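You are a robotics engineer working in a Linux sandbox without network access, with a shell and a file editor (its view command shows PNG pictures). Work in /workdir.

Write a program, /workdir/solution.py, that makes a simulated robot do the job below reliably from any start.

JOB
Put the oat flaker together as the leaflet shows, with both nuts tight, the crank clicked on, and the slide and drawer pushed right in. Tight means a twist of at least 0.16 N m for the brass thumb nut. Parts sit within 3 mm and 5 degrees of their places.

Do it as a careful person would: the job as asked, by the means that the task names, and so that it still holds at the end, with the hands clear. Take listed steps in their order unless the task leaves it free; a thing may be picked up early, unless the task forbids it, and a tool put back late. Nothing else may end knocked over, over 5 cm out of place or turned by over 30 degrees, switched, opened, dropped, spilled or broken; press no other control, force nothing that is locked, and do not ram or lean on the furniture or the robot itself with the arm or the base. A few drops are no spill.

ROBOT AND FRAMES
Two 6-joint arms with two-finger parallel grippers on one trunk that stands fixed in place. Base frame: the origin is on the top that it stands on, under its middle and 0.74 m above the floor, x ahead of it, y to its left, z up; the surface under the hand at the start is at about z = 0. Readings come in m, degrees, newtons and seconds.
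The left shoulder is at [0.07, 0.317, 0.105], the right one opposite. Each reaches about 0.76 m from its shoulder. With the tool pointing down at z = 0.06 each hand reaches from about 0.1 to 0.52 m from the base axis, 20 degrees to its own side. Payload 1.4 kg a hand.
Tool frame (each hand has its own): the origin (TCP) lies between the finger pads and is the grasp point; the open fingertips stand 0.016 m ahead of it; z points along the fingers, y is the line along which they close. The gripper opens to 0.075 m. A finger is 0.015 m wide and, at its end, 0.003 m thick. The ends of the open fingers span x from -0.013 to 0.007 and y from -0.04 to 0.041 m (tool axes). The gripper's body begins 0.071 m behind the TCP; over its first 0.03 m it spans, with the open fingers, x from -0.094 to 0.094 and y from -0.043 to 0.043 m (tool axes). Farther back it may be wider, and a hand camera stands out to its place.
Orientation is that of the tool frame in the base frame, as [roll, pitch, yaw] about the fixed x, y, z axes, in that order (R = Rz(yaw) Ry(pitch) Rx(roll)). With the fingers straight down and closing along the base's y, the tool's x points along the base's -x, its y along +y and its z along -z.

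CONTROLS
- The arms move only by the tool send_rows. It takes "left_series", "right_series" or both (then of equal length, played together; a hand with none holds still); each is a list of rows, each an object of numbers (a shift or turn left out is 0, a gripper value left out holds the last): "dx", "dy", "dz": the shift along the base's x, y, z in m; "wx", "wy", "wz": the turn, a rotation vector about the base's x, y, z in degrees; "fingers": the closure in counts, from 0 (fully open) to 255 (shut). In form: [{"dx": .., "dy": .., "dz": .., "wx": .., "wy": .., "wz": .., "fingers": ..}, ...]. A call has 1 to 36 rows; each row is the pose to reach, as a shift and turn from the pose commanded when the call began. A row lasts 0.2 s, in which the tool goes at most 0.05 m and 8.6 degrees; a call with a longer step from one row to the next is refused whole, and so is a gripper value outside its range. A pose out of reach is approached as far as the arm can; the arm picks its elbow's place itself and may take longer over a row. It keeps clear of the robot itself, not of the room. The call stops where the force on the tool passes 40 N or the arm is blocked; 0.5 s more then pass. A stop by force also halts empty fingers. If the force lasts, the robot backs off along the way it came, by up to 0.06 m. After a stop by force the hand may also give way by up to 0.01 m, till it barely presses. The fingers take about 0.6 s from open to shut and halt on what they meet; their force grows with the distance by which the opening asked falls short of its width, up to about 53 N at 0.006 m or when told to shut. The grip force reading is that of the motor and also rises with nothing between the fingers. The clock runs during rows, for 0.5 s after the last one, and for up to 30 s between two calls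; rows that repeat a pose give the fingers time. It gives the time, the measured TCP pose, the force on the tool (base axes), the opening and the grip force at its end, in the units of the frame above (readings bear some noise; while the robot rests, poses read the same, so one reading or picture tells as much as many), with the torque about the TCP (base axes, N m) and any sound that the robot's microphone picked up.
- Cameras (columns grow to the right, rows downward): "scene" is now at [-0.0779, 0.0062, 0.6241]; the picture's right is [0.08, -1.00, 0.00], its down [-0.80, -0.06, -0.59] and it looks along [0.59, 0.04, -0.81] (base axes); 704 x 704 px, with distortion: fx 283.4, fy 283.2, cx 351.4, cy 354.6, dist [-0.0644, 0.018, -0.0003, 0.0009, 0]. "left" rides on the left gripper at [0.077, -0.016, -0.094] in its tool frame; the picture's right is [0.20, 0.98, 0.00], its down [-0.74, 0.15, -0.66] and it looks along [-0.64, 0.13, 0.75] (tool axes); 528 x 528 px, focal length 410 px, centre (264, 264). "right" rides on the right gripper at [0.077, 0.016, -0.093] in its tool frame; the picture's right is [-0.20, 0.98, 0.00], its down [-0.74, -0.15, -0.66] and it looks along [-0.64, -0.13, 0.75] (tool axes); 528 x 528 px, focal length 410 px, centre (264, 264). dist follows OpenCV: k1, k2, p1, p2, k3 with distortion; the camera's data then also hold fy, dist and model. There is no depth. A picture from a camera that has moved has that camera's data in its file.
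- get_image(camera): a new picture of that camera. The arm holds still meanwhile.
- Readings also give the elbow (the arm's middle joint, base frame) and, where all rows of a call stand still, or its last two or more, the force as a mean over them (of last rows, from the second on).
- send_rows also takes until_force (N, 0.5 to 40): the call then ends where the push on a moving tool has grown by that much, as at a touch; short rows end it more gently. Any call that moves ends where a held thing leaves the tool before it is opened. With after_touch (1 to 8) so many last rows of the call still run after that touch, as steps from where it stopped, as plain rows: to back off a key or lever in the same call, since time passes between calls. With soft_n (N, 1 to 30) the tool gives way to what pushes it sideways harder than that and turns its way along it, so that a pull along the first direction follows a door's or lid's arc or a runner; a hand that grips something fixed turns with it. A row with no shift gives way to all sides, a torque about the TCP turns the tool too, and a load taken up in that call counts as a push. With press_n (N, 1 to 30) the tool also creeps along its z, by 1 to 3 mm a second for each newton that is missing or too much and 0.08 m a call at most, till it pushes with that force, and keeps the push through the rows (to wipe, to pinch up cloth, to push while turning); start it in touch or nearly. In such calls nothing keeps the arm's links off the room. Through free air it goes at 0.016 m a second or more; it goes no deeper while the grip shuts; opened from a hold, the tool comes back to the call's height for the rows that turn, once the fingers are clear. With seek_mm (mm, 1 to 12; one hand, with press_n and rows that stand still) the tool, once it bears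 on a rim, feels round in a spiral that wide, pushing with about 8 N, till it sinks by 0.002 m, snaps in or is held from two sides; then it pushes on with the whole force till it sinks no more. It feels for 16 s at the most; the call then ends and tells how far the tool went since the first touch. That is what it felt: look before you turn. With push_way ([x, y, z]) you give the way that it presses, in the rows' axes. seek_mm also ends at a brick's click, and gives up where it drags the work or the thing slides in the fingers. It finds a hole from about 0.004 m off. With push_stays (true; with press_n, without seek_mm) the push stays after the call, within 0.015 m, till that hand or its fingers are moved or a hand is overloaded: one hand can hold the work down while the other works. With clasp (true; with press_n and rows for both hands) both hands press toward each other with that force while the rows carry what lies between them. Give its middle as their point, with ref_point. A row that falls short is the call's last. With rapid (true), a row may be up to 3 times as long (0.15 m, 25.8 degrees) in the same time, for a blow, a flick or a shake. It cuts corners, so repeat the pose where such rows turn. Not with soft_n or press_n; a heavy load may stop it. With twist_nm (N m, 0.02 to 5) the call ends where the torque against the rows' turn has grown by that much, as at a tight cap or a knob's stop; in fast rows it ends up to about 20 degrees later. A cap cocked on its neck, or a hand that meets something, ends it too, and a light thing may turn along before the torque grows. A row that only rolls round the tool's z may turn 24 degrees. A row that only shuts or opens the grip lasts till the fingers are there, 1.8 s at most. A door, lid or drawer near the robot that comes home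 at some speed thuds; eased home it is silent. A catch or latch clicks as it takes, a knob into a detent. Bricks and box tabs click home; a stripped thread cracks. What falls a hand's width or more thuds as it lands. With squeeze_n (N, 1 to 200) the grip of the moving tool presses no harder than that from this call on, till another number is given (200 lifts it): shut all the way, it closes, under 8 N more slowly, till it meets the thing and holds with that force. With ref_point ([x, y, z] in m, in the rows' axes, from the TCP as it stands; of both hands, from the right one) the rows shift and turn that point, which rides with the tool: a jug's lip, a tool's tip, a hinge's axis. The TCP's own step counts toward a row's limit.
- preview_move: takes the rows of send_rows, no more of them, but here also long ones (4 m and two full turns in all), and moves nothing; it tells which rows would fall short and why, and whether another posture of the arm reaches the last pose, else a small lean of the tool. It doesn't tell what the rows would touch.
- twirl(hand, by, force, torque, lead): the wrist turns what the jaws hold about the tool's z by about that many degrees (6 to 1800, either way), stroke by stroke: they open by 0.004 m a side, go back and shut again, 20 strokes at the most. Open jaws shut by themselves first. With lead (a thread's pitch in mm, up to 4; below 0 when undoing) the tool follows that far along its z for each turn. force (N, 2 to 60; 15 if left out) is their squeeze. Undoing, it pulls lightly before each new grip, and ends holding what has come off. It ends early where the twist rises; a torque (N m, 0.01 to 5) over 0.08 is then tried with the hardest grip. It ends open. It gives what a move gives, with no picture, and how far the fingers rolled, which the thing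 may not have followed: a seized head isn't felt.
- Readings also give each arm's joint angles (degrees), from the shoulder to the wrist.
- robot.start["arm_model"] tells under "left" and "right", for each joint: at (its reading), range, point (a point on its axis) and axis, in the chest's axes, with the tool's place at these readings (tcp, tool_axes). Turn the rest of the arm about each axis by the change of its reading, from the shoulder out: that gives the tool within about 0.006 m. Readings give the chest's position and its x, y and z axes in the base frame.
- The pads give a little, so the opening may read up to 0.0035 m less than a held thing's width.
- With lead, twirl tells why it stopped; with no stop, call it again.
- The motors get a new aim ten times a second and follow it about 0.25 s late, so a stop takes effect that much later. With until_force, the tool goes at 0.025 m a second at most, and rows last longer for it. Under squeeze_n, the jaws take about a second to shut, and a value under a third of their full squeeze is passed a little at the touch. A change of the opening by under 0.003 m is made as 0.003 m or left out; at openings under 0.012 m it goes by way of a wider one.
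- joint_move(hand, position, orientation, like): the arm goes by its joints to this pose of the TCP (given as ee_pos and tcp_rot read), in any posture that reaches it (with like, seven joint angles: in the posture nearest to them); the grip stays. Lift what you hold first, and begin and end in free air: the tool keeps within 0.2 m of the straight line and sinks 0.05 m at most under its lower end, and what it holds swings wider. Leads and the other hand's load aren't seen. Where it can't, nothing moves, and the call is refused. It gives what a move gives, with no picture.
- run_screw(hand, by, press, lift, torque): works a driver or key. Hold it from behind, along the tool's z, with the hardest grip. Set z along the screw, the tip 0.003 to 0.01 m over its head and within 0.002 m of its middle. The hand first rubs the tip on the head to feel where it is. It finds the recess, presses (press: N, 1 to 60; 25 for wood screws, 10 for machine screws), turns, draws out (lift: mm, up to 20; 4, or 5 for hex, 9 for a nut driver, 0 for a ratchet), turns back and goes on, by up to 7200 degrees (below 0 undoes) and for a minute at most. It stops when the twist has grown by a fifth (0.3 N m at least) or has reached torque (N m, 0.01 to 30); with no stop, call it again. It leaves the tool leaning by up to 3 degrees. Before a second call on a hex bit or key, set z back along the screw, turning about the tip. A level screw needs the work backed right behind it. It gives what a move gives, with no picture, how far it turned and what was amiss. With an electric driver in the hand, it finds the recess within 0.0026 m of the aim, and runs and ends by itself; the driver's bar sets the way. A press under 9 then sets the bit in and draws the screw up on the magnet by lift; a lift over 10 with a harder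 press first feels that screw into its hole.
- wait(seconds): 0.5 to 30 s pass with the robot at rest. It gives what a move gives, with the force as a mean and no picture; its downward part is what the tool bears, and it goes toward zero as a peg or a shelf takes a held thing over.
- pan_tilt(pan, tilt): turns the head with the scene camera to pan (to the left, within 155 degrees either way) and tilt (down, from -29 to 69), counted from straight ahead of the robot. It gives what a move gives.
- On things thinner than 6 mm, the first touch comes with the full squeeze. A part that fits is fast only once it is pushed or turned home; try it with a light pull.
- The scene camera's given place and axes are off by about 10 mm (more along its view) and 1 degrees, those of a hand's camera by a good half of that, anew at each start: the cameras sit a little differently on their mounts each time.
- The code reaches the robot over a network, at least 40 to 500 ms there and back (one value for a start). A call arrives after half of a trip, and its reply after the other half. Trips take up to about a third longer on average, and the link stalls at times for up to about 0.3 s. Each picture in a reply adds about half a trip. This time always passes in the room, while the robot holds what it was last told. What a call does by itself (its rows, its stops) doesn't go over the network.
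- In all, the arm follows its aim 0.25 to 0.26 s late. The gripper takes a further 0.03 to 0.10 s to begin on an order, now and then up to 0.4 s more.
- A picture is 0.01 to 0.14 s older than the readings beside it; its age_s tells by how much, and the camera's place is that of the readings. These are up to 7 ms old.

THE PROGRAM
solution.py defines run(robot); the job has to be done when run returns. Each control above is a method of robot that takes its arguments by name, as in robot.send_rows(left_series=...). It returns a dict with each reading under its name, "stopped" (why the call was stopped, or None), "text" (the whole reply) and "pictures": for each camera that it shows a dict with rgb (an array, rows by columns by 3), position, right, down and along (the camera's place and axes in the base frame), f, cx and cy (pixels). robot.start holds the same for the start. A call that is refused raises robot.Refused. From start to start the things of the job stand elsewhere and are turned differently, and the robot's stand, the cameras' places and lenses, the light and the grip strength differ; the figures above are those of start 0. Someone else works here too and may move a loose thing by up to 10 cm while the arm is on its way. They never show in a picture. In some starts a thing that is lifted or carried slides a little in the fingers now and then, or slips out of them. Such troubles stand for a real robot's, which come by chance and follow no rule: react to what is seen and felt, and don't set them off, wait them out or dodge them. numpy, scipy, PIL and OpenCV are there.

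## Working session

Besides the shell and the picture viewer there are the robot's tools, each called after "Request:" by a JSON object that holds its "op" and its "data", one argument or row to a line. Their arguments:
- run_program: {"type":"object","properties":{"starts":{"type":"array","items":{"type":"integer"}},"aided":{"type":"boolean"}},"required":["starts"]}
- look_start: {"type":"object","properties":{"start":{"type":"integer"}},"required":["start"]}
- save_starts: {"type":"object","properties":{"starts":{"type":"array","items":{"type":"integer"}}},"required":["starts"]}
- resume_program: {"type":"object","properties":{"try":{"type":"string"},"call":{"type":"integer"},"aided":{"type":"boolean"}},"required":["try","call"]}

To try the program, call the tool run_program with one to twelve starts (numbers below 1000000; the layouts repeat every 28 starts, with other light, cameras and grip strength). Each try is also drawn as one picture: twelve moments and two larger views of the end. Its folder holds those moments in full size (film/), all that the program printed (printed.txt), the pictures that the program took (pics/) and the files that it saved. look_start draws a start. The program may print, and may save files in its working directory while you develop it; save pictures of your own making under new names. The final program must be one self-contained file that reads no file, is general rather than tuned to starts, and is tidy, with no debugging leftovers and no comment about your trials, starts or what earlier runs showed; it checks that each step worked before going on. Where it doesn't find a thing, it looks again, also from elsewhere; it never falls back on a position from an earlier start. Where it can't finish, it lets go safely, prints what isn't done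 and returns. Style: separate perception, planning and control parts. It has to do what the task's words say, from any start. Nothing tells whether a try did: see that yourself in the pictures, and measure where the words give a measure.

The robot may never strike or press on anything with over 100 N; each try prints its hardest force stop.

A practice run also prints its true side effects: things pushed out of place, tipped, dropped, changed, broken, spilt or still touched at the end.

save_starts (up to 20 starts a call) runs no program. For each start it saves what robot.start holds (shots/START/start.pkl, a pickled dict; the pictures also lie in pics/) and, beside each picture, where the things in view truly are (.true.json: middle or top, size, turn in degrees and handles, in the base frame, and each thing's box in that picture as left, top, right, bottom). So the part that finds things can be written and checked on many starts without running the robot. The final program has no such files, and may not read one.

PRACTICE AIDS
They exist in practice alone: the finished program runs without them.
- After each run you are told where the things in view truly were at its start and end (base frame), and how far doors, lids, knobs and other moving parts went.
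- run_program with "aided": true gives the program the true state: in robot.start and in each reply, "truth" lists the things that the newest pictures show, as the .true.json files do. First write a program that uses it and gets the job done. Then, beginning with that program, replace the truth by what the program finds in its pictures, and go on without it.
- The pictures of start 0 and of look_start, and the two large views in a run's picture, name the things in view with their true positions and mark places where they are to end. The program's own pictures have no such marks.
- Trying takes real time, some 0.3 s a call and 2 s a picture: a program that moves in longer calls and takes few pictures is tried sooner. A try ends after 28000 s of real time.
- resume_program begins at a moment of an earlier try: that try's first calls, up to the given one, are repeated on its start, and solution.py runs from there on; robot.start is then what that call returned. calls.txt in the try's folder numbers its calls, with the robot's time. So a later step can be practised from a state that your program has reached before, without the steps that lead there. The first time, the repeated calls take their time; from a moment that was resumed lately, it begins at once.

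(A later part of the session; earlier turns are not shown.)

```bash
cd /workdir; cat src/h_planning.py src/e_world.py
```

```text
# =====================================================================================
# Planning: room around the arms, paths, places to look from, grasps
# =====================================================================================

LINK_SPHERES = np.array([  # link; how far along it and out from it; radius
    (0, 60, 0, 40), (0, 130, 0, 40), (0, 200, 0, 42), (1, 0, 0, 56), (1, 22, 38, 54), (1, 55, 48, 52), (1, 95, 38, 44),
    (1, 135, 28, 44), (1, 175, 18, 44), (1, 215, 9, 46), (2, 0, 0, 48), (2, 35, 40, 40), (2, 74, 0, 40), (2, 74, 40, 40),
    (2, 74, 68, 38)])
LINK_RADII = LINK_SPHERES[:, 3] * MM


def link_points(links):
    """The centres of the spheres that cover an arm, for rows of its shoulder, elbow, pitch joint and wrist."""
    along = np.diff(links, axis=1)
    along /= np.linalg.norm(along, axis=2, keepdims=True)
    across = np.cross(along[:, :1], along[:, 1:2])
    out = np.cross(along, across / np.maximum(np.linalg.norm(across, axis=2, keepdims=True), 1e-9))
    k = LINK_SPHERES[:, 0]
    return links[:, k] + MM * (LINK_SPHERES[:, 1:2] * along[:, k] + LINK_SPHERES[:, 2:3] * out[:, k])


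def placed_points(poses, spheres):
    return np.einsum("nij,sj->nsi", poses[:, :3, :3], spheres[:, :3]) + poses[:, None, :3, 3]


class Space:
    """The room that one arm has: the table, all things but the skipped ones, and the other arm.

    The robot itself keeps its hands well away from its own body; the guarded spheres of the hand and the
    posts are a rough stand-in for that, and the caution is added to them.
    """

    FAR = 0.06
    GUARDED = np.array([(-20, 0, -50, 127), (94, 0, -74, 76), (-65, 0, -117, 134)]) * MM

    def __init__(self, world, arm, skip=(), alone=False, caution=0.0):
        self.arm, self.kin, self.caution = arm, arm.kin, caution
        self.bodies = [(thing.shape, inverse(thing.pose), thing.middle) for thing in world.things
                       if thing.holder is not arm and thing not in skip]
        other = world.other(arm)
        T, links = other.kin.chain(other.joints)
        feet = [(*a.kin.mount[:2, 3], z, 0.06) for a in world.arms for z in (0.02, 0.09)]
        spheres = other.spheres()
        self.balls = np.array(feet) if alone else np.vstack([
            feet, np.c_[link_points(links)[0], LINK_RADII], np.c_[placed_points(T, spheres)[0], spheres[:, 3]][spheres[:, 3] > 0.003]])
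        self.posts = [(a.kin.mount[:3, 3], 0.088 * Z, 0.0) for a in world.arms]
        self.posts += [(-0.095 * X, 0.7 * Z, -0.005), (0 * X, 0.072 * Z, -0.024)]
        if not alone:
            self.posts.append((links[0, 0], links[0, 1] - links[0, 0], -0.015))

    def guard_gap(self, poses):
        points, gaps = placed_points(poses, self.GUARDED), []
        for foot, span, radius in self.posts:
            nearest = foot + np.clip((points - foot) @ span / (span @ span), 0, 1)[..., None] * span
            gaps.append(np.linalg.norm(points - nearest, axis=2) - self.GUARDED[:, 3] - radius)
        return np.min(gaps, axis=(0, 2)) - self.caution

    def distance(self, points, radii):
        """The least gap for each row of spheres."""
        flat, radii = points.reshape(-1, 3), np.tile(radii, len(points))
        gap = np.minimum(flat[:, 2] - radii, self.FAR)
        tree = cKDTree(flat, balanced_tree=False, compact_nodes=False)
        for shape, back, middle in self.bodies:
            near = np.array(tree.query_ball_point(middle, shape.radius + 2 * self.FAR), int)
            local = apply(back, flat[near])
            beyond = np.maximum(np.maximum(shape.low - local, local - shape.high), 0)
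            close = np.sqrt((beyond * beyond).sum(1)) - radii[near] < gap[near]
            near = near[close]
            gap[near] = np.minimum(gap[near], shape.distance(local[close]) - radii[near])
        low, high = flat.min(0) - 2 * self.FAR, flat.max(0) + 2 * self.FAR
        for ball in self.balls[((self.balls[:, :3] > low - 0.06) & (self.balls[:, :3] < high + 0.06)).all(1)]:
            away = flat - ball[:3]
            gap = np.minimum(gap, np.sqrt((away * away).sum(1)) - radii - ball[3])
        return gap.reshape(len(points), -1).min(1)

    def gaps(self, joints, spheres):
        """For each row of joints, the least gap that the arm has with these spheres for its hand, and its guard gap."""
        T, links = self.kin.chain(joints)
        hand, arm = placed_points(T, spheres), link_points(links)
        gap = self.distance(np.concatenate([hand, arm[:, 2:]], 1), np.r_[spheres[:, 3], LINK_RADII[2:]])
        for k in range(4):
            lengths = np.linalg.norm(hand - arm[:, k, None], axis=2)
            gap = np.minimum(gap, (lengths - spheres[:, 3]).min(1) - LINK_RADII[k])
        return np.c_[gap, self.guard_gap(T)]

    def room(self, joints, spheres):
        """The two gaps in one figure, in which a small guard gap is a drawback but no bar."""
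        gap, guard = self.gaps(joints, spheres).T
        return np.minimum(gap, np.interp(guard, [-0.1, -0.04, 0, 0.025, 0.07], [-0.01, 0.0005, 0.002, 0.01, self.FAR]))


class PathPlanner:
    """Finds joint paths for one arm, whose hand and load are given as spheres in the tool frame."""

    def __init__(self, space, spheres):
        self.space, self.kin, self.spheres = space, space.kin, spheres
        self.random = np.random.default_rng(0)

    def gaps(self, joints):
        return self.space.gaps(joints, self.spheres)

    @staticmethod
    def _line(a, b):
        return a + (b - a) * np.linspace(0, 1, int(np.abs((b - a) * [1, 1, 1, 0.7, 0.6, 0.4]).max() / 1.5) + 2)[:, None]

    def path(self, start, goal, margin):
        """Joint rows from start to goal that keep the margin, save where they leave and arrive."""
        ends = np.array([start, goal])
        end_gaps, end_tips = self.gaps(ends) - 0.003, self.kin.chain(ends)[0][:, :3, 3]
        caution = np.array([0, self.space.caution])

        def clear(rows):
            away = np.linalg.norm(self.kin.chain(rows)[0][:, None, :3, 3] - end_tips, axis=2)
            near_ends = (end_gaps + (0.2 + 8 * caution) * away[..., None]).min(1)
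            return (self.gaps(rows) >= np.minimum([margin, margin + 0.014], near_ends)).all(1)

        def free(a, b):
            rows = self._line(a, b)
            return clear(rows[1::5]).all() and clear(rows).all()

        if free(start, goal):
            return self._line(start, goal)
        points = self._via_points(start, goal)
        route = self._shortest([start, goal, *points[clear(points)]], free)
        return None if route is None else np.vstack([self._line(a, b) for a, b in zip(route, route[1:])])

    def _via_points(self, start, goal):
        found = []
        for q in (start, goal):
            T = self.kin.tool_pose(q)
            ways = (-T[:3, 2], Z, -X, X, Y, -Y)
            joints, slack = self.kin.solve([pose(d * way) @ T for way in ways for d in (0.02, 0.05, 0.1)])
            found += list(joints[slack > 0])
        for part in np.linspace(0, 1, 5):
            q = start + part * (goal - start)
            found += [q - [0, up, bend, 0, 0, 0] for up, bend in ((8, 8), (15, 5), (5, 20), (20, 25), (35, 10), (25, -15))]
            found += list(q + self.random.normal([0, -12, -12, 0, 0, 0], [15, 15, 15, 15, 10, 10], (5, 6)))
        found = np.clip(found, self.kin.low + 2, self.kin.high - 2)
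        found[:, 2] = np.maximum(found[:, 2], 32)
        return found

    @staticmethod
    def _shortest(nodes, free):
        """Cheapest route from node 0 to node 1; edges are only tested when a route needs them."""
        nodes = np.array(nodes)
        cost = np.linalg.norm((nodes[:, None] - nodes) * [1, 1, 1, 0.6, 0.6, 0.4], axis=2) + 5
        tested = set()
        for _ in range(300):
            total, before = dijkstra(cost, indices=0, return_predecessors=True)
            if not np.isfinite(total[1]):
                return None
            route = [1]
            while route[-1] != 0:
                route.append(before[route[-1]])
            for edge in zip(route, route[1:]):
                if edge not in tested and not free(nodes[edge[0]], nodes[edge[1]]):
                    cost[edge] = cost[edge[::-1]] = 0
                    break
                tested.update((edge, edge[::-1]))
            else:
                return nodes[route[::-1]]
        return None


VIEW_TURNS = np.array([turn(Z, yaw) @ turn(Y, -pitch) @ turn(X, lean) @ FINGERS_DOWN for yaw in range(-180, 180, 15)
                       for pitch in range(-30, 61, 10) for lean in range(-45, 46, 15)])


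def viewpoints(world, arm, target, distance, elevation, azimuth=None, room=0.02, skip=(), limit=3):
    """Tool poses from which the hand's camera sees the target, the best first.

    The camera should look down by the elevation and, if one is given, toward the azimuth.
    """
    ranges = distance * np.array([1.0, 1.15, 1.35])
    poses = np.repeat(VIEW_TURNS, len(ranges), axis=0)
    ranges = np.tile(ranges, len(VIEW_TURNS))
    sight = poses[:, :3, :3] @ arm.camera[:3, :3] @ unit([0, -0.17, 1])
    eyes = target - sight * ranges[:, None]
    poses[:, :3, 3] = eyes - poses[:, :3, :3] @ arm.camera[:3, 3]
    q, slack = arm.kin.solve(poses)
    cost = np.abs(np.degrees(np.arcsin(-sight[:, 2])) - elevation) + 60 * (ranges / distance - 1)
    cost += 0.04 * np.abs(q - arm.joints).sum(1) + 0.1 * np.abs(q[:, 4] - 90)
    if azimuth is not None:
        cost += 0.7 * np.abs(wrap(np.degrees(np.arctan2(sight[:, 1], sight[:, 0])) - azimuth))
    order = np.flatnonzero(slack > 3)
    order = order[np.argsort(cost[order])]
    space, spheres, found = Space(world, arm), arm.spheres(), []
    hiding = Space(world, arm, skip, alone=True)
    for batch in np.array_split(order, max(1, len(order) // 25)):
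        if len(batch) == 0 or len(found) >= limit:
            break
        batch = batch[space.room(q[batch], spheres) > room]
        for i in batch:
            line = eyes[i] + np.linspace(0, 0.88, 25)[:, None] * (target - eyes[i])
            if len(found) < limit and hiding.distance(line[None], np.zeros(len(line)))[0] > 0.004:
                found.append(poses[i])
    return found


def paced(kin, joints, room):
    """Thins a dense joint path out to rows of one time step each, shorter where there is little room."""
    poses = kin.chain(joints)[0]
    moves = np.diff(poses[:, :3, 3], axis=0)
    turned = Rotation.from_matrix(poses[1:, :3, :3] @ poses[:-1, :3, :3].transpose(0, 2, 1)).magnitude()
    lengths = np.maximum(np.linalg.norm(moves, axis=1), 0.33 * turned)
    time = np.r_[0, np.cumsum(lengths / np.clip(0.012 + 0.9 * np.minimum(room[1:], room[:-1]), 0.012, 0.044) + 1e-9)]
    ticks = np.linspace(0, time[-1], int(time[-1]) + 2)[1:]
    return np.stack([np.interp(ticks, time, column) for column in joints.T], 1)


class Stop:
    """A pose of a thing where it is taken or left.

    way is the shift that takes the thing or the open hand clear of there, and gap is how far each finger opens.
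    The route lists poses that the thing passes through in the hand, the farthest first, and the mouth
    is a point that the hand's camera should see from the first of them.
    """

    def __init__(self, place, way, gap, route=None, mouth=None):
        self.place, self.way, self.gap, self.mouth = place, np.asarray(way, float), gap, mouth
        self.route = route or [pose(way) @ place]

    def admits(self, tools):
        return np.ones(len(tools), bool)

    def backed_off(self, tools, part=1.0):
        """Tool poses moved along the way, save that an open hand goes backward instead of across its fingers."""
        across = (tools[..., :3, 1] @ self.way)[..., None]
        ways = self.way - across * tools[..., :3, 1] - np.abs(across) * tools[..., :3, 2]
        moved = np.array(tools)
        moved[..., :3, 3] += part * norm(self.way) * ways / np.linalg.norm(ways, axis=-1, keepdims=True)
        return moved


Move = collections.namedtuple("Move", "arm grasp source target")


def table_stop(thing, place):
    height = np.ptp(apply(place, thing.shape.corners)[:, 2])
    return Stop(place, Z * (0.012 + min(height, 0.022)), 0.006)


class Grasping:
    """Rates the grasps of one thing, for one arm."""

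    def __init__(self, world, arm, thing):
        self.arm, self.kind = arm, thing.kind
        self.space = Space(world, arm, [thing], alone=True)
        self.known = {}

    def costs(self, stop):
        """What each grasp costs at a stop, as far as is known; infinite where it cannot be done."""
        if stop not in self.known:
            tools = stop.place @ self.kind.grasps
            q, slack = self.arm.kin.solve(tools)
            camera = tools[:, 2] @ self.arm.nominal_camera[:, 3]
            guard = self.space.guard_gap(tools)
            able = (slack > 2.5) & (camera > 0.022) & (guard > -0.04) & stop.admits(tools)
            for T in self.arm.refused:
                able &= (np.abs(tools - T)[:, :3] * [4, 4, 4, 22]).max(axis=(1, 2)) > 1
            for poses in [place @ self.kind.grasps for place in stop.route] + [stop.backed_off(tools)]:
                slack[able] = np.minimum(slack[able], self.arm.kin.solve(poses[able])[1])
                able &= slack > 2.5
            lean = np.degrees(np.arccos(np.clip(-tools[:, 2, 2], -1, 1)))
            cost = self.kind.costs / 2 + 0.3 * np.maximum(10 - slack, 0) + 0.02 * np.abs(q[:, 4] - 90) + 0.03 * lean
            cost += 20 * max(0.0, norm((stop.place - self.arm.kin.mount)[:2, 3]) - 0.42) + 200 * np.maximum(-guard, 0)
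            if stop.mouth is not None:
                cameras = stop.route[0] @ self.kind.grasps @ self.arm.nominal_camera
                sight = stop.mouth - cameras[:, :3, 3]
                cost += 6 * ((sight * cameras[:, :3, 2]).sum(1) < 0.8 * np.linalg.norm(sight, axis=1))
            self.known[stop] = np.where(able, cost, np.inf), set()
        return self.known[stop][0]

    def check(self, stop, grasp):
        """Adds the cost for want of room to one grasp; tells whether that was still to do."""
        costs, checked = self.known[stop]
        if grasp in checked:
            return False
        checked.add(grasp)
        tool = stop.place @ self.kind.grasps[grasp]
        joints = self.arm.kin.solve([stop.backed_off(tool, part) for part in (0, 0.3, 0.6, 1)])[0]
        room = self.space.room(joints, self.arm.spheres(self.kind.widths[grasp] + 2 * stop.gap)).min()
        if room > 0 and len(stop.route) > 1:
            joints = self.arm.kin.solve(np.array(stop.route) @ self.kind.grasps[grasp])[0]
            room = min(room, self.space.room(joints, self.arm.spheres(self.kind.widths[grasp])).min())
        costs[grasp] += np.inf if room < 0.0005 else 1500 * max(0.003 - room, 0) + 150 * max(0.01 - room, 0)
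        return True

    def able(self, stop, grasps=None):
        """Whether any of the grasps can be done at a stop."""
        costs = self.costs(stop)
        for grasp in np.argsort(costs) if grasps is None else grasps:
            if np.isfinite(costs[grasp]):
< truncated lines 294-380 >
...ings, table_stop(thing, thing.place), halts)


def blockers(world, thing, targets):
    """The loose parts, lightest first, but for any one of which a thing could be taken to a target."""
    near = [other for other in world.movable() if 0 < norm(other.middle - thing.middle) < other.shape.radius + 0.15]
    for other in sorted(near, key=lambda each: WEIGHTS[each.kind.name]):
        world.things.remove(other)
        moves = plan_moves(world, thing, targets)
        world.things.append(other)
        if moves:
            yield other


def shoves(world, thing):
    """Pushes along the table that leave a thing easier to grasp, the best first: where they begin, and their strokes."""
    graspings = [Grasping(world, arm, thing) for arm in world.arms]
    points = np.maximum(apply(thing.place, thing.shape.spheres[:, :3]), [-1, -1, 0.004])
    spots, rated = np.array(free_spots(world, thing, 6, ())), []
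    for way in (T[:3, 0] for T in turns(Z, 22.5)):
        start = thing.middle * [1, 1, 0] + 0.008 * Z + way * (((points - thing.middle) @ way).min() - 0.012)
        for length in (0.015, 0.03, 0.05, 0.08):
            if graspings[0].space.distance(points[None] + length * way, np.zeros(len(points)))[0] < 0.001:
                break
            stops = [table_stop(thing, spun(thing, yaw, length * way)) for yaw in (-30, 0, 30)]
            ease = sum(any(grasping.able(stop) for grasping in graspings) for stop in stops)
            remote = np.linalg.norm(spots - thing.middle - length * way, axis=1).min(initial=1)
            rated.append((ease - 5 * remote, start, (length + 0.01) * way))
    return [row[1:] for row in sorted(rated, key=lambda row: -row[0])]


def plan_retaking(world, thing, seat):
    """Moves that take a part which sits badly and put it into its seat anew; or None."""
    graspings = [Grasping(world, arm, thing) for arm in world.arms]
    return cheapest_moves(graspings, Stop(thing.place, seat.way, seat.gap), [seat])


def stops_in_reach(world, thing, stops):
    """The stops that a held thing can be taken to as it is held, the best first."""
    grasping = Grasping(world, thing.holder, thing)
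    return sorted((stop for stop in stops if grasping.able(stop, [thing.grasp])),
                  key=lambda stop: grasping.costs(stop)[thing.grasp])


def turning_strokes(world, nut, step=8):
    """The arm, and its tool poses in the nut's frame, for the longest clockwise stroke round a nut."""
    best = (-np.inf, None, None)
    for arm in world.arms:
        space = Space(world, arm, [nut], alone=True)
        outward = np.degrees(np.arctan2(*(nut.middle - arm.kin.mount[:3, 3])[1::-1])) - yaw_of(nut.place)
        for lean in (10, 15, 20, 25, 30, 35):
            grasp = shift(z=0.008) @ turn(Y, -lean) @ FINGERS_DOWN @ shift(z=-FINGERTIP)
            tools = np.array([turn(Z, outward - angle) @ grasp for angle in np.arange(-7, 8) * step])
            joints, slack = arm.kin.solve(nut.place @ tools)
            able = (slack > 4) & (space.room(joints, arm.spheres(0.034)) > 0.002)
            runs, count = ndimage.label(able)
            if count:
                tools = tools[runs == np.argmax(np.bincount(runs[able]))]
                best = max(best, (len(tools) * step - lean, arm, tools), key=lambda row: row[0])
    return best[1:]


def in_the_way(world, zone, places, but):
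    """The loose parts that a shape would come close to in any of some poses."""
    points = placed_points(np.array(places), zone.spheres).reshape(-1, 3)
    return [thing for thing in world.movable()
            if thing is not but and thing.shape.distance(apply(inverse(thing.pose), points)).min() < 0.008]


PUSH_POINT = np.array([0.001, 0, FINGERTIP])
PUSH_TURNS = np.array([turn(Z, yaw) @ turn(Y, -pitch) @ FINGERS_DOWN @ turn(Z, roll) for yaw in range(-180, 180, 15)
                       for pitch in range(5, 91, 10) for roll in range(-180, 180, 30)])


def pushing_poses(world, thing, point, stroke, way, most):
    """Arms with their tool poses from which shut fingertips can push a point of a thing by the stroke; the best first.

    The hand comes from as far off as the way says, and slants against the stroke by so much at the most.
    """
    slant = np.degrees(np.arccos(np.clip(PUSH_TURNS[:, :3, 2] @ unit(stroke), -1, 1)))
    tools, slant = pose(point) @ PUSH_TURNS[slant <= most] @ pose(-PUSH_POINT), slant[slant <= most]
    found = []
    for arm in world.arms:
        spheres, able, cost = arm.spheres(0), np.arange(len(tools)), slant.copy()
        around, pushed = Space(world, arm, [thing], alone=True), spheres[spheres[:, 2] < 0.005]
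        for step in (0 * stroke, stroke, stroke / 2, way):
            joints, slack = arm.kin.solve(pose(step) @ tools[able])
            able, joints = able[slack > 5], joints[slack > 5]
            if len(able):
                room = around.room(joints, spheres)
                own = placed_points(inverse(thing.pose) @ tools[able], pushed)
                own = (thing.shape.distance(own.reshape(-1, 3)).reshape(len(able), -1) - pushed[:, 3]).min(1)
                cost[able] += 800 * np.maximum(0.012 - room, 0) + 0.5 * np.maximum(12 - slack[slack > 5], 0)
                able = able[(room > 0.003) & (own > 0.002)]
        found += [(cost[k], arm, tools[k]) for k in able]
    return [row[1:] for row in sorted(found, key=lambda row: row[0])[:3]]
# =====================================================================================
# The world: the kinds of part, the ways to hold them, and where everything is believed to be
# =====================================================================================

FINGERTIP = 0.016


def pinches(centre, closing, width, depths, cost=0.0, along=None, leans=range(-180, 180, 10)):
    """Grasps that close along one axis, with the fingertips reaching so many mm past the centre.

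    Gives rows of (tool pose in the part's frame, width, cost), one for each lean about the closing
    axis, counted from the direction given as along.
    """
    closing = unit(closing)
    if along is None:
        along = -Z if abs(closing[2]) < 0.5 else X
    rows = []
    for lean, depth, side in itertools.product(leans, depths, BOTH):
        z = turn(closing, lean)[:3, :3] @ along
        rotation = np.stack([np.cross(side * closing, z), side * closing, z], 1)
        position = np.array(centre) * MM + z * (depth * MM - FINGERTIP)
        rows.append((pose(position, rotation), width * MM, cost + 0.5 * (depths[0] - depth)))
    return rows


def turns(axis, step, period=360):
    return [turn(axis, angle) for angle in np.arange(0, period, step)]


def fingers_fit(shape, grasp, width):
    spheres = hand_spheres(int(width / MM) + 5, 0)
    return (shape.distance(apply(grasp, spheres[:, :3])) > spheres[:, 3]).all()


def on_table(shape, T):
    return lifted(T, -apply(T, shape.corners)[:, 2].min())


class Kind:
    """A sort of thing.

    lying lists the turns in which it can rest on the table, the usual one first, and it is set down in
    the first so many of them; alike lists the turns that leave it looking the same; the tint is its redness
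    and yellowness against the table's.  What is set out facing the robot is turned from it by the angle
    named facing at the most.
    """

    def __init__(self, name, shape, count=1, tint=None, lying=(np.eye(4),), halting=1, alike=(np.eye(4),), grasps=(),
                 facing=180):
        self.name, self.shape, self.count, self.tint = name, shape, count, tint
        self.alike, self.facing = list(alike), facing
        self.lying = [on_table(shape, T) for T in lying]
        self.halting = self.lying[:halting]
        grasps = [row for row in grasps if fingers_fit(shape, *row[:2])]
        self.grasps, self.widths, self.costs = (np.array([row[k] for row in grasps]) for k in range(3))

    def yaws(self, place, step, most=180):
        """The turns about the upright that make a difference to a thing that lies so."""
        up = place[2, :3]
        yaws = np.arange(0, 360 / sum(up @ T[:3, :3] @ up > 0.99 for T in self.alike), step)
        return yaws[np.abs(wrap(yaws)) <= most]

    def at(self, spot, yaw, lying):
        """The pose in which its middle is over a spot on the table."""
        place = turn(Z, yaw) @ lying
        return shift(*(spot - apply(place, self.shape.middle))[:2]) @ place


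def roller_grasps():
    return [row for spin in turns(Y, 15) for y in (-12, 0, 12) for row in
            pinches((0, y, 0), spin[:3, 0], 30, [5], abs(y) / 6, -spin[:3, 2], range(-40, 41, 20))]


def round_grasps(height, width, depths):
    return [row for spin in turns(Z, 15, 180) for row in
            pinches((0, 0, height), spin[:3, 0], width, depths, leans=range(-60, 61, 10))]


def hopper_grasps():
    return [row for side in turns(Z, 90) for row in
            pinches(side[:3, :3] @ [57.25, 0, 100], side[:3, 0], 5.9, [5.5], leans=range(-60, 61, 10))]


def drawer_grasps():
    leans = range(-60, 61, 10)
    sides = [row for side in BOTH for x, cost in ((20, 0), (45, 1)) for row in
             pinches((x, 35.85 * side, 40), Y, 4.7, [8], cost, leans=leans)]
    ends = [row for x, width in ((-2.1, 11.5), (87.85, 4.7)) for row in pinches((x, 0, 46), X, width, [8, 4], 1, leans=leans)]
    return sides + ends


def crank_grasps():
    plate = [row for side in BOTH for row in pinches((0, -16.7, -35), Y, 6, [4], 1, side * X, range(-50, 51, 10))]
    handle = [row for y, cost in ((-58, 0), (-42, 1)) for row in pinches((0, y, -75), Z, 19.2, [6], cost)]
    return plate + handle + pinches((0, -11, 0), X, 20, [5], along=Y, leans=range(-45, 46, 5))


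HALF_TURNS = turns(Z, 180)
WEIGHTS = {"bush": 0.4, "short roller": 2.8, "long roller": 2.9, "guard": 0.2, "clamp": 0.5, "nut": 0.5, "crank": 0.8,
           "hopper": 2.2, "slide": 0.6, "drawer": 0.95, "lid": 1.2}
KINDS = {kind.name: kind for kind in (
    Kind("leaflet", LEAFLET, tint=(0.21, -0.02), facing=30), Kind("frame", FRAME, tint=(0.48, 0.22), facing=60),
    Kind("hopper", HOPPER, tint=(0.56, 0.24), grasps=hopper_grasps()),
    Kind("bowl", BOWL, tint=(0.2, -0.06), alike=turns(Z, 15)),
    Kind("drawer", DRAWER, tint=(0.54, 0.2), grasps=drawer_grasps()),
    Kind("lid", LID, tint=(0.54, 0.09), alike=turns(Z, 90), grasps=round_grasps(29, 25.8, [8])),
    Kind("roller rest", REST), Kind("guard block", GUARD_BLOCK, alike=HALF_TURNS),
    Kind("long roller", LONG_ROLLER, alike=turns(Y, 15), grasps=roller_grasps()),
    Kind("short roller", SHORT_ROLLER, alike=[flip @ spin for flip in HALF_TURNS for spin in turns(Y, 15)],
         grasps=roller_grasps()),
    Kind("guard", GUARD, 2, alike=HALF_TURNS, grasps=pinches((0, 0, 50), X, 3.8, [7, 4], leans=range(-60, 61, 10))),
    Kind("slide", SLIDE, tint=(0.21, -0.05), grasps=pinches((-8.5, 0, 10), Y, 28.8, [4], leans=range(-60, 61, 10))),
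    Kind("clamp", CLAMP, 2, (0.22, -0.11), alike=HALF_TURNS, lying=[np.eye(4), turn(X, 180), turn(X, 90)],
         grasps=pinches((0, 0, 10), Y, 24, [5, 3]) + pinches((0, 0, 8.5), X, 62, [4], 5)),
    Kind("crank", CRANK, tint=(0.42, -0.02), grasps=crank_grasps(), facing=60,
         lying=[turn(Y, -90), turn(X, -79.2), turn(Y, 90)], halting=2),
    Kind("nut", NUT, 2, (0.75, 0.56), alike=turns(Z, 15), lying=[np.eye(4), turn(X, 90)],
         grasps=round_grasps(9, 23.8, [4])),
    Kind("bush", BUSH, 4, (1.04, 0.35), alike=HALF_TURNS,
         grasps=pinches((0, 0, 10), Y, 30.8, [5.5, 3.5]) + pinches((0, 0, 13), X, 19, [4], 4),
         lying=[np.eye(4), turn(X, 180), turn(Y, 90), turn(X, 90)]))}
STANDS = {
    "full roller rest": (("roller rest", np.eye(4)), ("long roller", shift(-0.0313, 0, 0.024)),
                         ("short roller", shift(0.0313, 0, 0.024))),
    "full guard block": (("guard block", np.eye(4)), ("guard", shift(-0.024, 0, 0.005)), ("guard", shift(0.024, 0, 0.005)))}
KINDS.update({name: Kind(name, merged([(KINDS[member].shape, T) for member, T in STANDS[name]]), tint=(0.25, -0.03), **more)
              for name, more in zip(STANDS, ({"facing": 60}, {"alike": HALF_TURNS}))})
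STOOD = {member: name for name, members in STANDS.items() for member, _ in members}
SET_OUT = [kind for kind in KINDS.values() if kind.name not in STOOD]


class Thing:
    """One thing in the room.  While an arm holds it, its pose follows from that arm's."""

    def __init__(self, kind, place):
        self.kind, self.shape = kind, kind.shape
        self.place, self.fitted, self.tumbled = place, False, False
        self.holder = self.grasp = self.grip = self.grasped = self.width = None

    @property
    def pose(self):
        return self.place if self.holder is None else self.holder.pose @ self.grip

    @property
    def middle(self):
        return apply(self.pose, self.shape.middle)

    @property
    def dropped(self):
        return self.holder.opening < 0.5 * self.width

    @property
    def top(self):
        return apply(self.pose, self.shape.corners)[:, 2].max()


def obstacle(place, xs, ys, zs):
    return Thing(Kind("obstacle", Shape([block(xs, ys, zs, 0)])), place)


class World:
    """The frame, the other things and the two arms."""

    def __init__(self, arms):
        self.arms, self.frame, self.table, self.lost = arms, None, None, []
        self.things = [obstacle(np.eye(4), (-50, 50), (-50, 50), (0, 50)),
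                       obstacle(np.eye(4), (-110, 25), (-25, 25), (0, 700))]
        self.things += [obstacle(arm.nominal.mount, (-38, 38), (-102, 102), (0, 2)) for arm in arms]

    def add(self, name, place):
        self.things.append(Thing(KINDS[name], place))
        return self.things[-1]

    def lose(self, thing):
        """Strikes a thing off that is not where it was thought to be."""
        self.lost.append(thing)
        self.things.remove(thing)

    def unpack(self, stand):
        """Counts a stand and the parts on it as separate things from now on."""
        self.things.remove(stand)
        for name, T in STANDS[stand.kind.name]:
            self.add(name, stand.place @ T)

    def missing(self, kind):
        return len(self.named(kind.name)) < kind.count

    def taken(self, point, but):
        """Whether a point lies in some other thing."""
        return any(norm(point - thing.middle) < 0.012 or thing.shape.distance(apply(inverse(thing.pose), point[None]))[0] < 0.002
                   for thing in self.things if thing is not but)

    def named(self, name):
        return [thing for thing in self.things if thing.kind.name == name]

    def loose(self, name):
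        return [thing for thing in self.named(name) if not thing.fitted]

    def movable(self):
        """The loose parts that may be put elsewhere for a while."""
        return [thing for name in WEIGHTS if name not in STOOD for thing in self.loose(name)]

    def other(self, arm):
        return self.arms[1] if arm is self.arms[0] else self.arms[0]

    def load(self, arm):
        return next((thing for thing in self.things if thing.holder is arm), None)
```

```bash
cd /workdir; cat src/j_skills.py src/l_fastening.py
```

```text
# =====================================================================================
# Control: travelling and looking
# =====================================================================================


ASIDE, BEHIND = (85, -5, 85, 60, 90, 0), (135, 20, 60, 80, 90, 0)


class Motion:
    """Takes the arms through free air."""

    def __init__(self, robot):
        self.robot = robot
        self.left, self.right = self.arms = Arm(robot, "left"), Arm(robot, "right")
        self.world = World(self.arms)
        self.margin, self.watcher, self.random = 0.04, None, np.random.default_rng(0)

    @staticmethod
    def must(stopped):
        if stopped:
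            raise Trouble("an arm was stopped: " + stopped)

    def carried_spheres(self, arm, opening=None):
        spheres, load = arm.spheres(max(arm.opening, opening or 0)), self.world.load(arm)
        spheres = spheres[(spheres[:, 3] > 0.0055) | (spheres[:, 2] > 0.012) | (np.abs(spheres[:, 2]) < 0.003)]
        if load is None:
            return spheres
        return np.vstack([spheres, np.c_[apply(load.grip, load.shape.spheres[:, :3]), load.shape.spheres[:, 3]]])

    def path(self, arm, joints, opening, caution):
        """Rows of joints that lead to the given ones, and the opening in each: it changes where there is room."""
        planner = PathPlanner(Space(self.world, arm, caution=caution), self.carried_spheres(arm, opening))
        for margin in self.margin * np.array([1, 0.5, 0.25]):
            rows = planner.path(arm.aim, joints, margin)
            if rows is not None:
                rows = paced(arm.kin, rows, planner.gaps(rows)[:, 0])
                roomy = np.argmax(np.minimum(planner.gaps(rows)[:, 0], 0.01))
                return rows, [None] * roomy + [opening] * (len(rows) - roomy)
        return None, None

    def travel_joints(self, arm, goals, opening=None):
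        """Goes to the first of some rows of joints, provided that the arm can go on through the others."""
        for caution in (0, 0.02, 0.04):
            rows, openings = self.path(arm, goals[0], opening, caution)
            if rows is None:
                log("no path", arm.side, caution)  #D
                break
            if arm.allows(np.vstack([rows, goals])):
                self.must(arm.play(rows, openings))
                return arm.anchor()
        arm.refused += list(arm.kin.chain(goals)[0])
        raise Barred("the %s arm has no way there" % arm.side)

    def travel(self, arm, T, opening=None, beyond=()):
        """Takes a hand to a pose; the other arm makes room, unless one of the two is to watch the other."""
        if self.watcher is None:
            self.park(self.world.other(arm))
        if norm(difference(arm.goal, T) * [1, 1, 1, 0.003, 0.003, 0.003]) > 0.12:
            arm.correction = np.zeros(6)
        self.travel_joints(arm, arm.joints_for([T, *beyond]), opening)

    def park(self, arm, postures=(ASIDE, BEHIND)):
        """Folds an arm away into the first of the postures, unless it is in one of them."""
        postures = [np.array(posture, float) * [1 if arm is self.left else -1, 1, 1, 1, 1, 1] for posture in postures]
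        if all(np.abs(arm.aim - joints).max() > 3 for joints in postures):
            arm.correction = np.zeros(6)
            self.travel_joints(arm, postures[:1])

    def rise(self):
        """Draws both hands up and back from where they begin, before anything is known of the table."""
        for arm in self.arms:
            arm.play(np.linspace(arm.aim, np.r_[arm.aim[0], ASIDE[1:]], 12)[1:], Arm.FULL_OPENING)
            self.park(arm, [BEHIND])

    def nearer_arms(self, point):
        return sorted(self.arms, key=lambda arm: norm(arm.kin.mount[:3, 3] - point))


class Looking(Motion):
    """Brings the cameras to bear on things."""

    def __init__(self, robot):
        super().__init__(robot)
        self.cameras = Cameras(robot, self.world)

    def look(self, arm, target, distance, elevation, azimuth=None, skip=()):
        """A picture of the target by a hand's camera, or None if that hand has no view of it."""
        opening = None if self.world.load(arm) else Arm.FULL_OPENING
        for T in viewpoints(self.world, arm, target, distance, elevation, azimuth, self.margin, skip):
            try:
                self.travel(arm, T, opening)
            except Trouble:
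                continue
            return self.cameras.of_hand(arm)
        return None

    def overview(self, pan=0):
        for arm in self.arms:
            self.park(arm, [BEHIND])
        return self.cameras.of_head(pan)

    def survey(self):
        """Finds out what stands where, and how the arms and the cameras differ from their readings."""
        self.rise()
        for pan in (0, 25, -25):
            picture = self.overview(pan)
            Stocktaking(self.world, picture).find_all()
            if not any(map(self.world.missing, SET_OUT)):
                break
        if not self.world.named("frame"):
            raise Trouble("the frame is not to be seen")
        self.world.frame = self.world.named("frame")[0]
        self.world.things.append(obstacle(shift(self.world.table[1, 0]), (40, 100), (-900, 900), (0, 900)))
        self.calibrate()
        self.cameras.align_head(picture)

    def calibrate(self):
        """Looks at the frame from several sides with each hand, to learn where the hands truly are."""
        calibration, frame = Calibration(self.world), self.world.frame
        for arm, side in zip(self.arms, BOTH):
            self.margin, mounted = 0.045, 0.0
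            for distance, elevation, azimuth in ((0.26, 35, 45), (0.2, 25, 80), (0.2, 55, 120), (0.2, 15, 15),
                                                 (0.3, 55, 70), (0.17, 25, 45), (0.2, 50, 0)):
                picture = self.look(arm, apply(frame.place, [0, 0, 0.09]), distance, elevation, -side * azimuth, [frame])
                if picture is None:
                    continue
                if mounted < 0.85:
                    mounted, arm.camera = max((mounted, arm.camera), camera_on_hand(arm, picture), key=lambda p: p[0])
                    picture = self.cameras.of_hand(arm)
                spreads = np.array([0.008] * 3 + [2.5] * 3)
                support, T = find_anyhow(picture, FRAME, inverse(picture.pose) @ frame.place, spreads, 90)
                if support > 0.55:
                    calibration.add(arm, T)
                    self.margin = 0.035
            if len(calibration.sightings[arm]) < 3:
                raise Trouble("the %s hand cannot make out the frame" % arm.side)
        self.margin = 0.02

    def locate(self, thing, reach=0.03, most=180):
        """Looks at a loose thing from nearby, and fixes its pose and those of its neighbours."""
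        for arm in self.nearer_arms(thing.middle):
            picture = self.look(arm, thing.middle, 0.14 + 1.5 * thing.shape.radius, 50, skip=[thing])
            found = picture and find_on_table(self.world, picture, thing, reach, most)
            if found: show(found, "locate " + thing.kind.name)  #D
            if found and found.support[thing] > 0.5 and found.count[thing] > 60:
                found.accept()
                thing.tumbled = False
                self.refresh_near(picture, thing)
                if thing.kind.name != "hopper" or self.find_slot(thing, picture):
                    return
        self.world.lose(thing)
        raise Trouble("the %s is not where it lay" % thing.kind.name)

    def find_slot(self, hopper, picture):
        """Settles at which end the hopper has its slot; but for that it looks the same both ways round."""
        views = [(arm, end) for arm in self.nearer_arms(hopper.middle) for end in BOTH]
        views.sort(key=lambda view: view[1] * hopper.place[:3, 0] @ unit(hopper.middle - view[0].kin.mount[:3, 3]))
        while True:
            for end in BOTH * (picture is not None):
                darkness = slot_darkness(self.world, picture, hopper, end)
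                log("slot", end, darkness)  #D
                if darkness is not None and not 0.1 < darkness < 0.25:
                    if (darkness > 0.1) == (end > 0):
                        hopper.place = hopper.place @ turn(Z, 180)
                    return True
            if not views:
                return False
            arm, end = views.pop(0)
            picture = self.look(arm, apply(hopper.place, [0.048 * end, 0, 0.022]), 0.2, 30, yaw_of(hopper.place) + 90 * (1 + end))
            if picture is not None:
                find_again(self.world, picture, hopper).accept()

    def refresh_near(self, picture, thing):
        for other in self.world.things:
            loose = other.kind.name in KINDS and other is not self.world.frame and not other.fitted and not other.holder
            if loose and other is not thing and norm(other.middle - thing.middle) < other.shape.radius + 0.15:
                found = Adjustment(self.world, [picture], {other: ON_TABLE}, reaches=(24, 10, 5, 3, 2, 2))
                if found.support[other] > 0.55 and found.count[other] > 40 and norm(found.moved(other)) < 0.025:
                    other.place = found.poses[other]

    def search(self, kind, last_seen=None):
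        """Looks for a missing thing: where it was last seen, from the head, and behind what stands tall."""
        count = len(self.world.named(kind.name))

        def found_in(picture):
            if picture is not None:
                Stocktaking(self.world, picture).find([kind], tumbled=kind.name not in STANDS, least=0.9)
            return len(self.world.named(kind.name)) > count

        def found_near(spot):
            return any(found_in(self.look(arm, spot * [1, 1, 0] + 0.02 * Z, 0.28, 65)) for arm in self.nearer_arms(spot))

        picture = self.overview()
        if found_in(picture) or last_seen is not None and found_near(last_seen):
            return True
        tall = [thing for thing in self.world.things if thing.kind.name in KINDS and 0.04 < thing.top < 0.26]
        tops = [thing.middle * [1, 1, 0] + Z * thing.top for thing in sorted(tall, key=lambda each: -each.top)]
        return any(found_near(picture.on_table(picture.project(apply(inverse(picture.pose), top)))) for top in tops)

    def sight(self, thing, *anchors):
        """Fixes where a held thing is in the hand, and where the hand is against the anchors."""
        pictures = [self.cameras.of_hand(arm) for arm in (thing.holder, self.watcher) if arm]
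        seen = find_in_hand(self.world, pictures, thing, anchors)
        show(seen, "sight")  #D
        return seen.support[thing]

    def look_at_seat(self, arm, seat, point, farther=1.0):
        """A picture of a point at a seat, from the side of the flaker that the arm is on; or None."""
        distance, elevation, azimuth = seat.view or (0.17, 35, 55)
        azimuth = yaw_of(self.world.frame.place) + (azimuth if arm is self.right else -azimuth)
        near = [thing for thing in self.world.things if thing.shape.distance(apply(inverse(thing.pose), point[None]))[0] < 0.025]
        picture = self.look(arm, point, farther * distance, elevation, azimuth, near)
        if picture is not None:
            align(self.world, picture, seat.base)
        return picture

    def watch(self, thing, seat):
        """Has the free hand look on as a held part goes into its seat, from where it is not in the way."""
        arm, self.watcher = thing.holder, self.world.other(thing.holder)
        tools = [place @ inverse(thing.grip) for place in (*map(seat.at, seat.entry), seat.place)]
        rows = arm.joints_for(tools + [seat.backed_off(tools[-1])])
        for farther in (1.0, 1.3, 1.6):
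            if self.look_at_seat(self.watcher, seat, seat.mouth - 0.005 * seat.inward, farther) and arm.allows(rows):
                return
        self.watcher = None
        self.park(self.world.other(arm))

    def inspect(self, thing, seat, arms=(), out=0.0):
        """Tells whether a part sits well, as seen by these arms from where they are or else from the side."""
        def views():
            if arms:
                yield [self.cameras.of_hand(arm) for arm in arms]
            self.watcher = None
            for arm in self.nearer_arms(thing.middle):
                yield list(filter(None, [self.look_at_seat(arm, seat, thing.middle)]))

        seen = False
        for pictures in filter(None, views()):
            found = find_in_seat(self.world, pictures, thing, seat)
            show(found, "inspect")  #D
            if found.support[thing] > 0.45 and found.count[thing] > 25:
                seen = found.accept()
                log("error", thing.kind.name, difference(seat.home, thing.place) * U)  #D
                if seat.holds(thing, out):
                    return True
        if not seen:
            self.world.lose(thing)
            raise Trouble("the %s is not in its place" % thing.kind.name)
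        return False

    def steady(self, arm, *anchors):
        """Fixes where an empty hand is against the anchors."""
        align(self.world, self.cameras.of_hand(arm), *anchors)
# =====================================================================================
# Control: screwing and pushing home
# =====================================================================================


class Fastening(Handling):
    """What makes a part fast once it has been put in."""

    TIGHT = 0.36

    def start_thread(self, nut, seat):
        """Sets a held nut on its stud.  The thread has caught when a light pull leaves the nut there."""
        misses = []
        for _ in range(10):
            self.carry(nut, seat)
            self.sight(nut, seat.base)
            places = self.hover(nut, seat, misses)
            self.lead(nut, places[1:] + places[-1:] + places[-2::-1])
            log("pulled", len(misses) - 1, difference(seat.place, nut.pose) * U, nut.holder.force)  #D
            if seat.out(nut.pose) < seat.depth:
                return self.lead(nut, [seat.place])
        raise Trouble("the nut does not catch on its thread")

    def screw_down(self, nut, seat):
        """Turns a nut down stroke by stroke, with a grip that slips before it could harm the thread."""
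        arm, tools = turning_strokes(self.world, nut)
        if tools is None or len(tools) < 5:
            raise Trouble("no hand can turn the nut")
        log("strokes", arm.side, len(tools), tools[0][2, 2])  #D
        advance = THREAD_PITCH * MM * abs(wrap(yaw_of(tools[-1]) - yaw_of(tools[0]))) / 360
        self.travel(arm, lifted(nut.place @ tools[len(tools) // 2], 0.02), 0.034)
        self.steady(arm, self.world.frame)
        poses = list(nut.place @ tools)
        back = poses[len(poses) // 2:0:-1]
        strokes = (seat.out(nut.place) + 0.0015) / advance
        for stroke in range(int(1.1 * strokes) + 8):
            rows = [lifted(T, 0.004) for T in back] + [lifted(poses[0], 0.001), poses[0], poses[0]]
            self.must(arm.through(rows, opening=0.033, squeeze_n=200))
            self.must(arm.through(poses[:2], opening=0, squeeze_n=34))
            log("stroke", "%.2f" % arm.twist, arm.opening * 1e3, difference(poses[1], arm.pose) * U)  #D
            if not 0.02 < arm.opening < 0.026:
                raise Trouble("the fingers missed the nut")
            if arm.twist < 0.11 and stroke < 1.1 * strokes:
                self.must(arm.through(poses[2:]))
                nut.place = lifted(nut.place, -min(advance, seat.out(nut.place)))
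                poses = list(nut.place @ tools)
                back = poses[:0:-1]
            elif self.tighten(arm, poses[1:]):
                nut.place = seat.home
                return self.withdraw(arm, seat)
            else:
                back = poses[min(5, len(poses) - 1):0:-1]
        self.withdraw(arm, seat)
        raise Trouble("the nut does not get tight")

    def tighten(self, arm, poses):
        """Turns on in small steps with a hard grip; tells whether the nut took the full twist."""
        arm.fingers(0, squeeze_n=200)
        for T in [T for a, b in zip(poses[:4], poses[1:]) for T in between(a, b, 1, 2.1)]:
            self.must(arm.through([T]))
            log("tighten", "%.2f" % arm.twist, arm.torque[2])  #D
            if arm.twist > self.TIGHT:
                self.must(arm.through([arm.pose]))
                return True
        return False

    def click_on(self, crank, seat):
        """Pushes a held crank along its axle, harder and harder, till it snaps on."""
        arm, places = crank.holder, [seat.out_by(-0.001)] * 6
        arm.fingers(0, squeeze_n=200)
        try:
            for force in range(4, 56, 4):
                self.lead(crank, places, seat, np.linspace(force - 4, force, 7)[1:])
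                log("push", force, difference(seat.home, crank.pose) * U, crank.holder.force)  #D
                if arm.snapped or seat.out(crank.pose) > 0.005 or norm(arm.force) > 33:
                    break
            self.lead(crank, places, seat, np.linspace(force, 0, 7)[1:])
        except Trouble:
            if not arm.snapped:
                raise

    def push(self, thing, seat, point, stroke, forces, most=60):
        """Pushes a point of a thing with shut fingertips: by the stroke, then with each force; tells if it snapped."""
        for arm, tool in pushing_poses(self.world, thing, point, stroke, -0.02 * unit(stroke), most):
            try:
                self.travel(arm, pose(-0.02 * unit(stroke)) @ tool, 0.0, [tool, pose(stroke) @ tool])
            except Trouble:
                continue
            self.steady(arm, seat.base, thing)
            arm.snapped = False
            arm.settle(tool)
            for force in forces:
                poses = between(arm.goal, pose(stroke) @ tool, 0.004) + [pose(stroke) @ tool] * 2
                stopped = arm.through(poses, forces=force * unit(stroke), point=PUSH_POINT)
                log("pushed", force, stopped, difference(pose(stroke) @ tool, arm.pose) * U, arm.force)  #D
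                if arm.snapped or stopped:
                    break
            arm.through([arm.goal] * 2, forces=np.outer([force / 2 * (not stopped), 0], unit(stroke)), point=PUSH_POINT)
            arm.line(pose(stroke - 0.025 * unit(stroke)) @ tool)
            return arm.snapped
        raise Trouble("no hand can push the %s" % thing.kind.name)

    def press_on(self, crank, seat):
        """Pushes the hub of a crank that hangs on its axle till it snaps, or is seen to be right on."""
        hub = apply(crank.place, [0, -0.0197, 0])
        snapped = self.push(crank, seat, hub, 0.002 * seat.inward, (8, 14, 20, 26, 32, 36), 35)
        if not self.inspect(crank, seat) or not snapped and seat.out(crank.place) > 0.001:
            raise Trouble("the crank does not click on")

    def push_home(self, thing, seat, handle):
        """Pushes a part that runs in a guide right in, by a point of it given in millimetres."""
        for force in (3, 4, 7, 12):
            stroke = seat.inward * (seat.out(thing.place) + 0.0015)
            self.push(thing, seat, apply(thing.place, np.array(handle) * MM), stroke, [force])
            thing.place = seat.home
            if self.inspect(thing, seat) and seat.out(thing.place) < 0.0012:
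                return
        raise Trouble("the %s does not go right in" % thing.kind.name)
```

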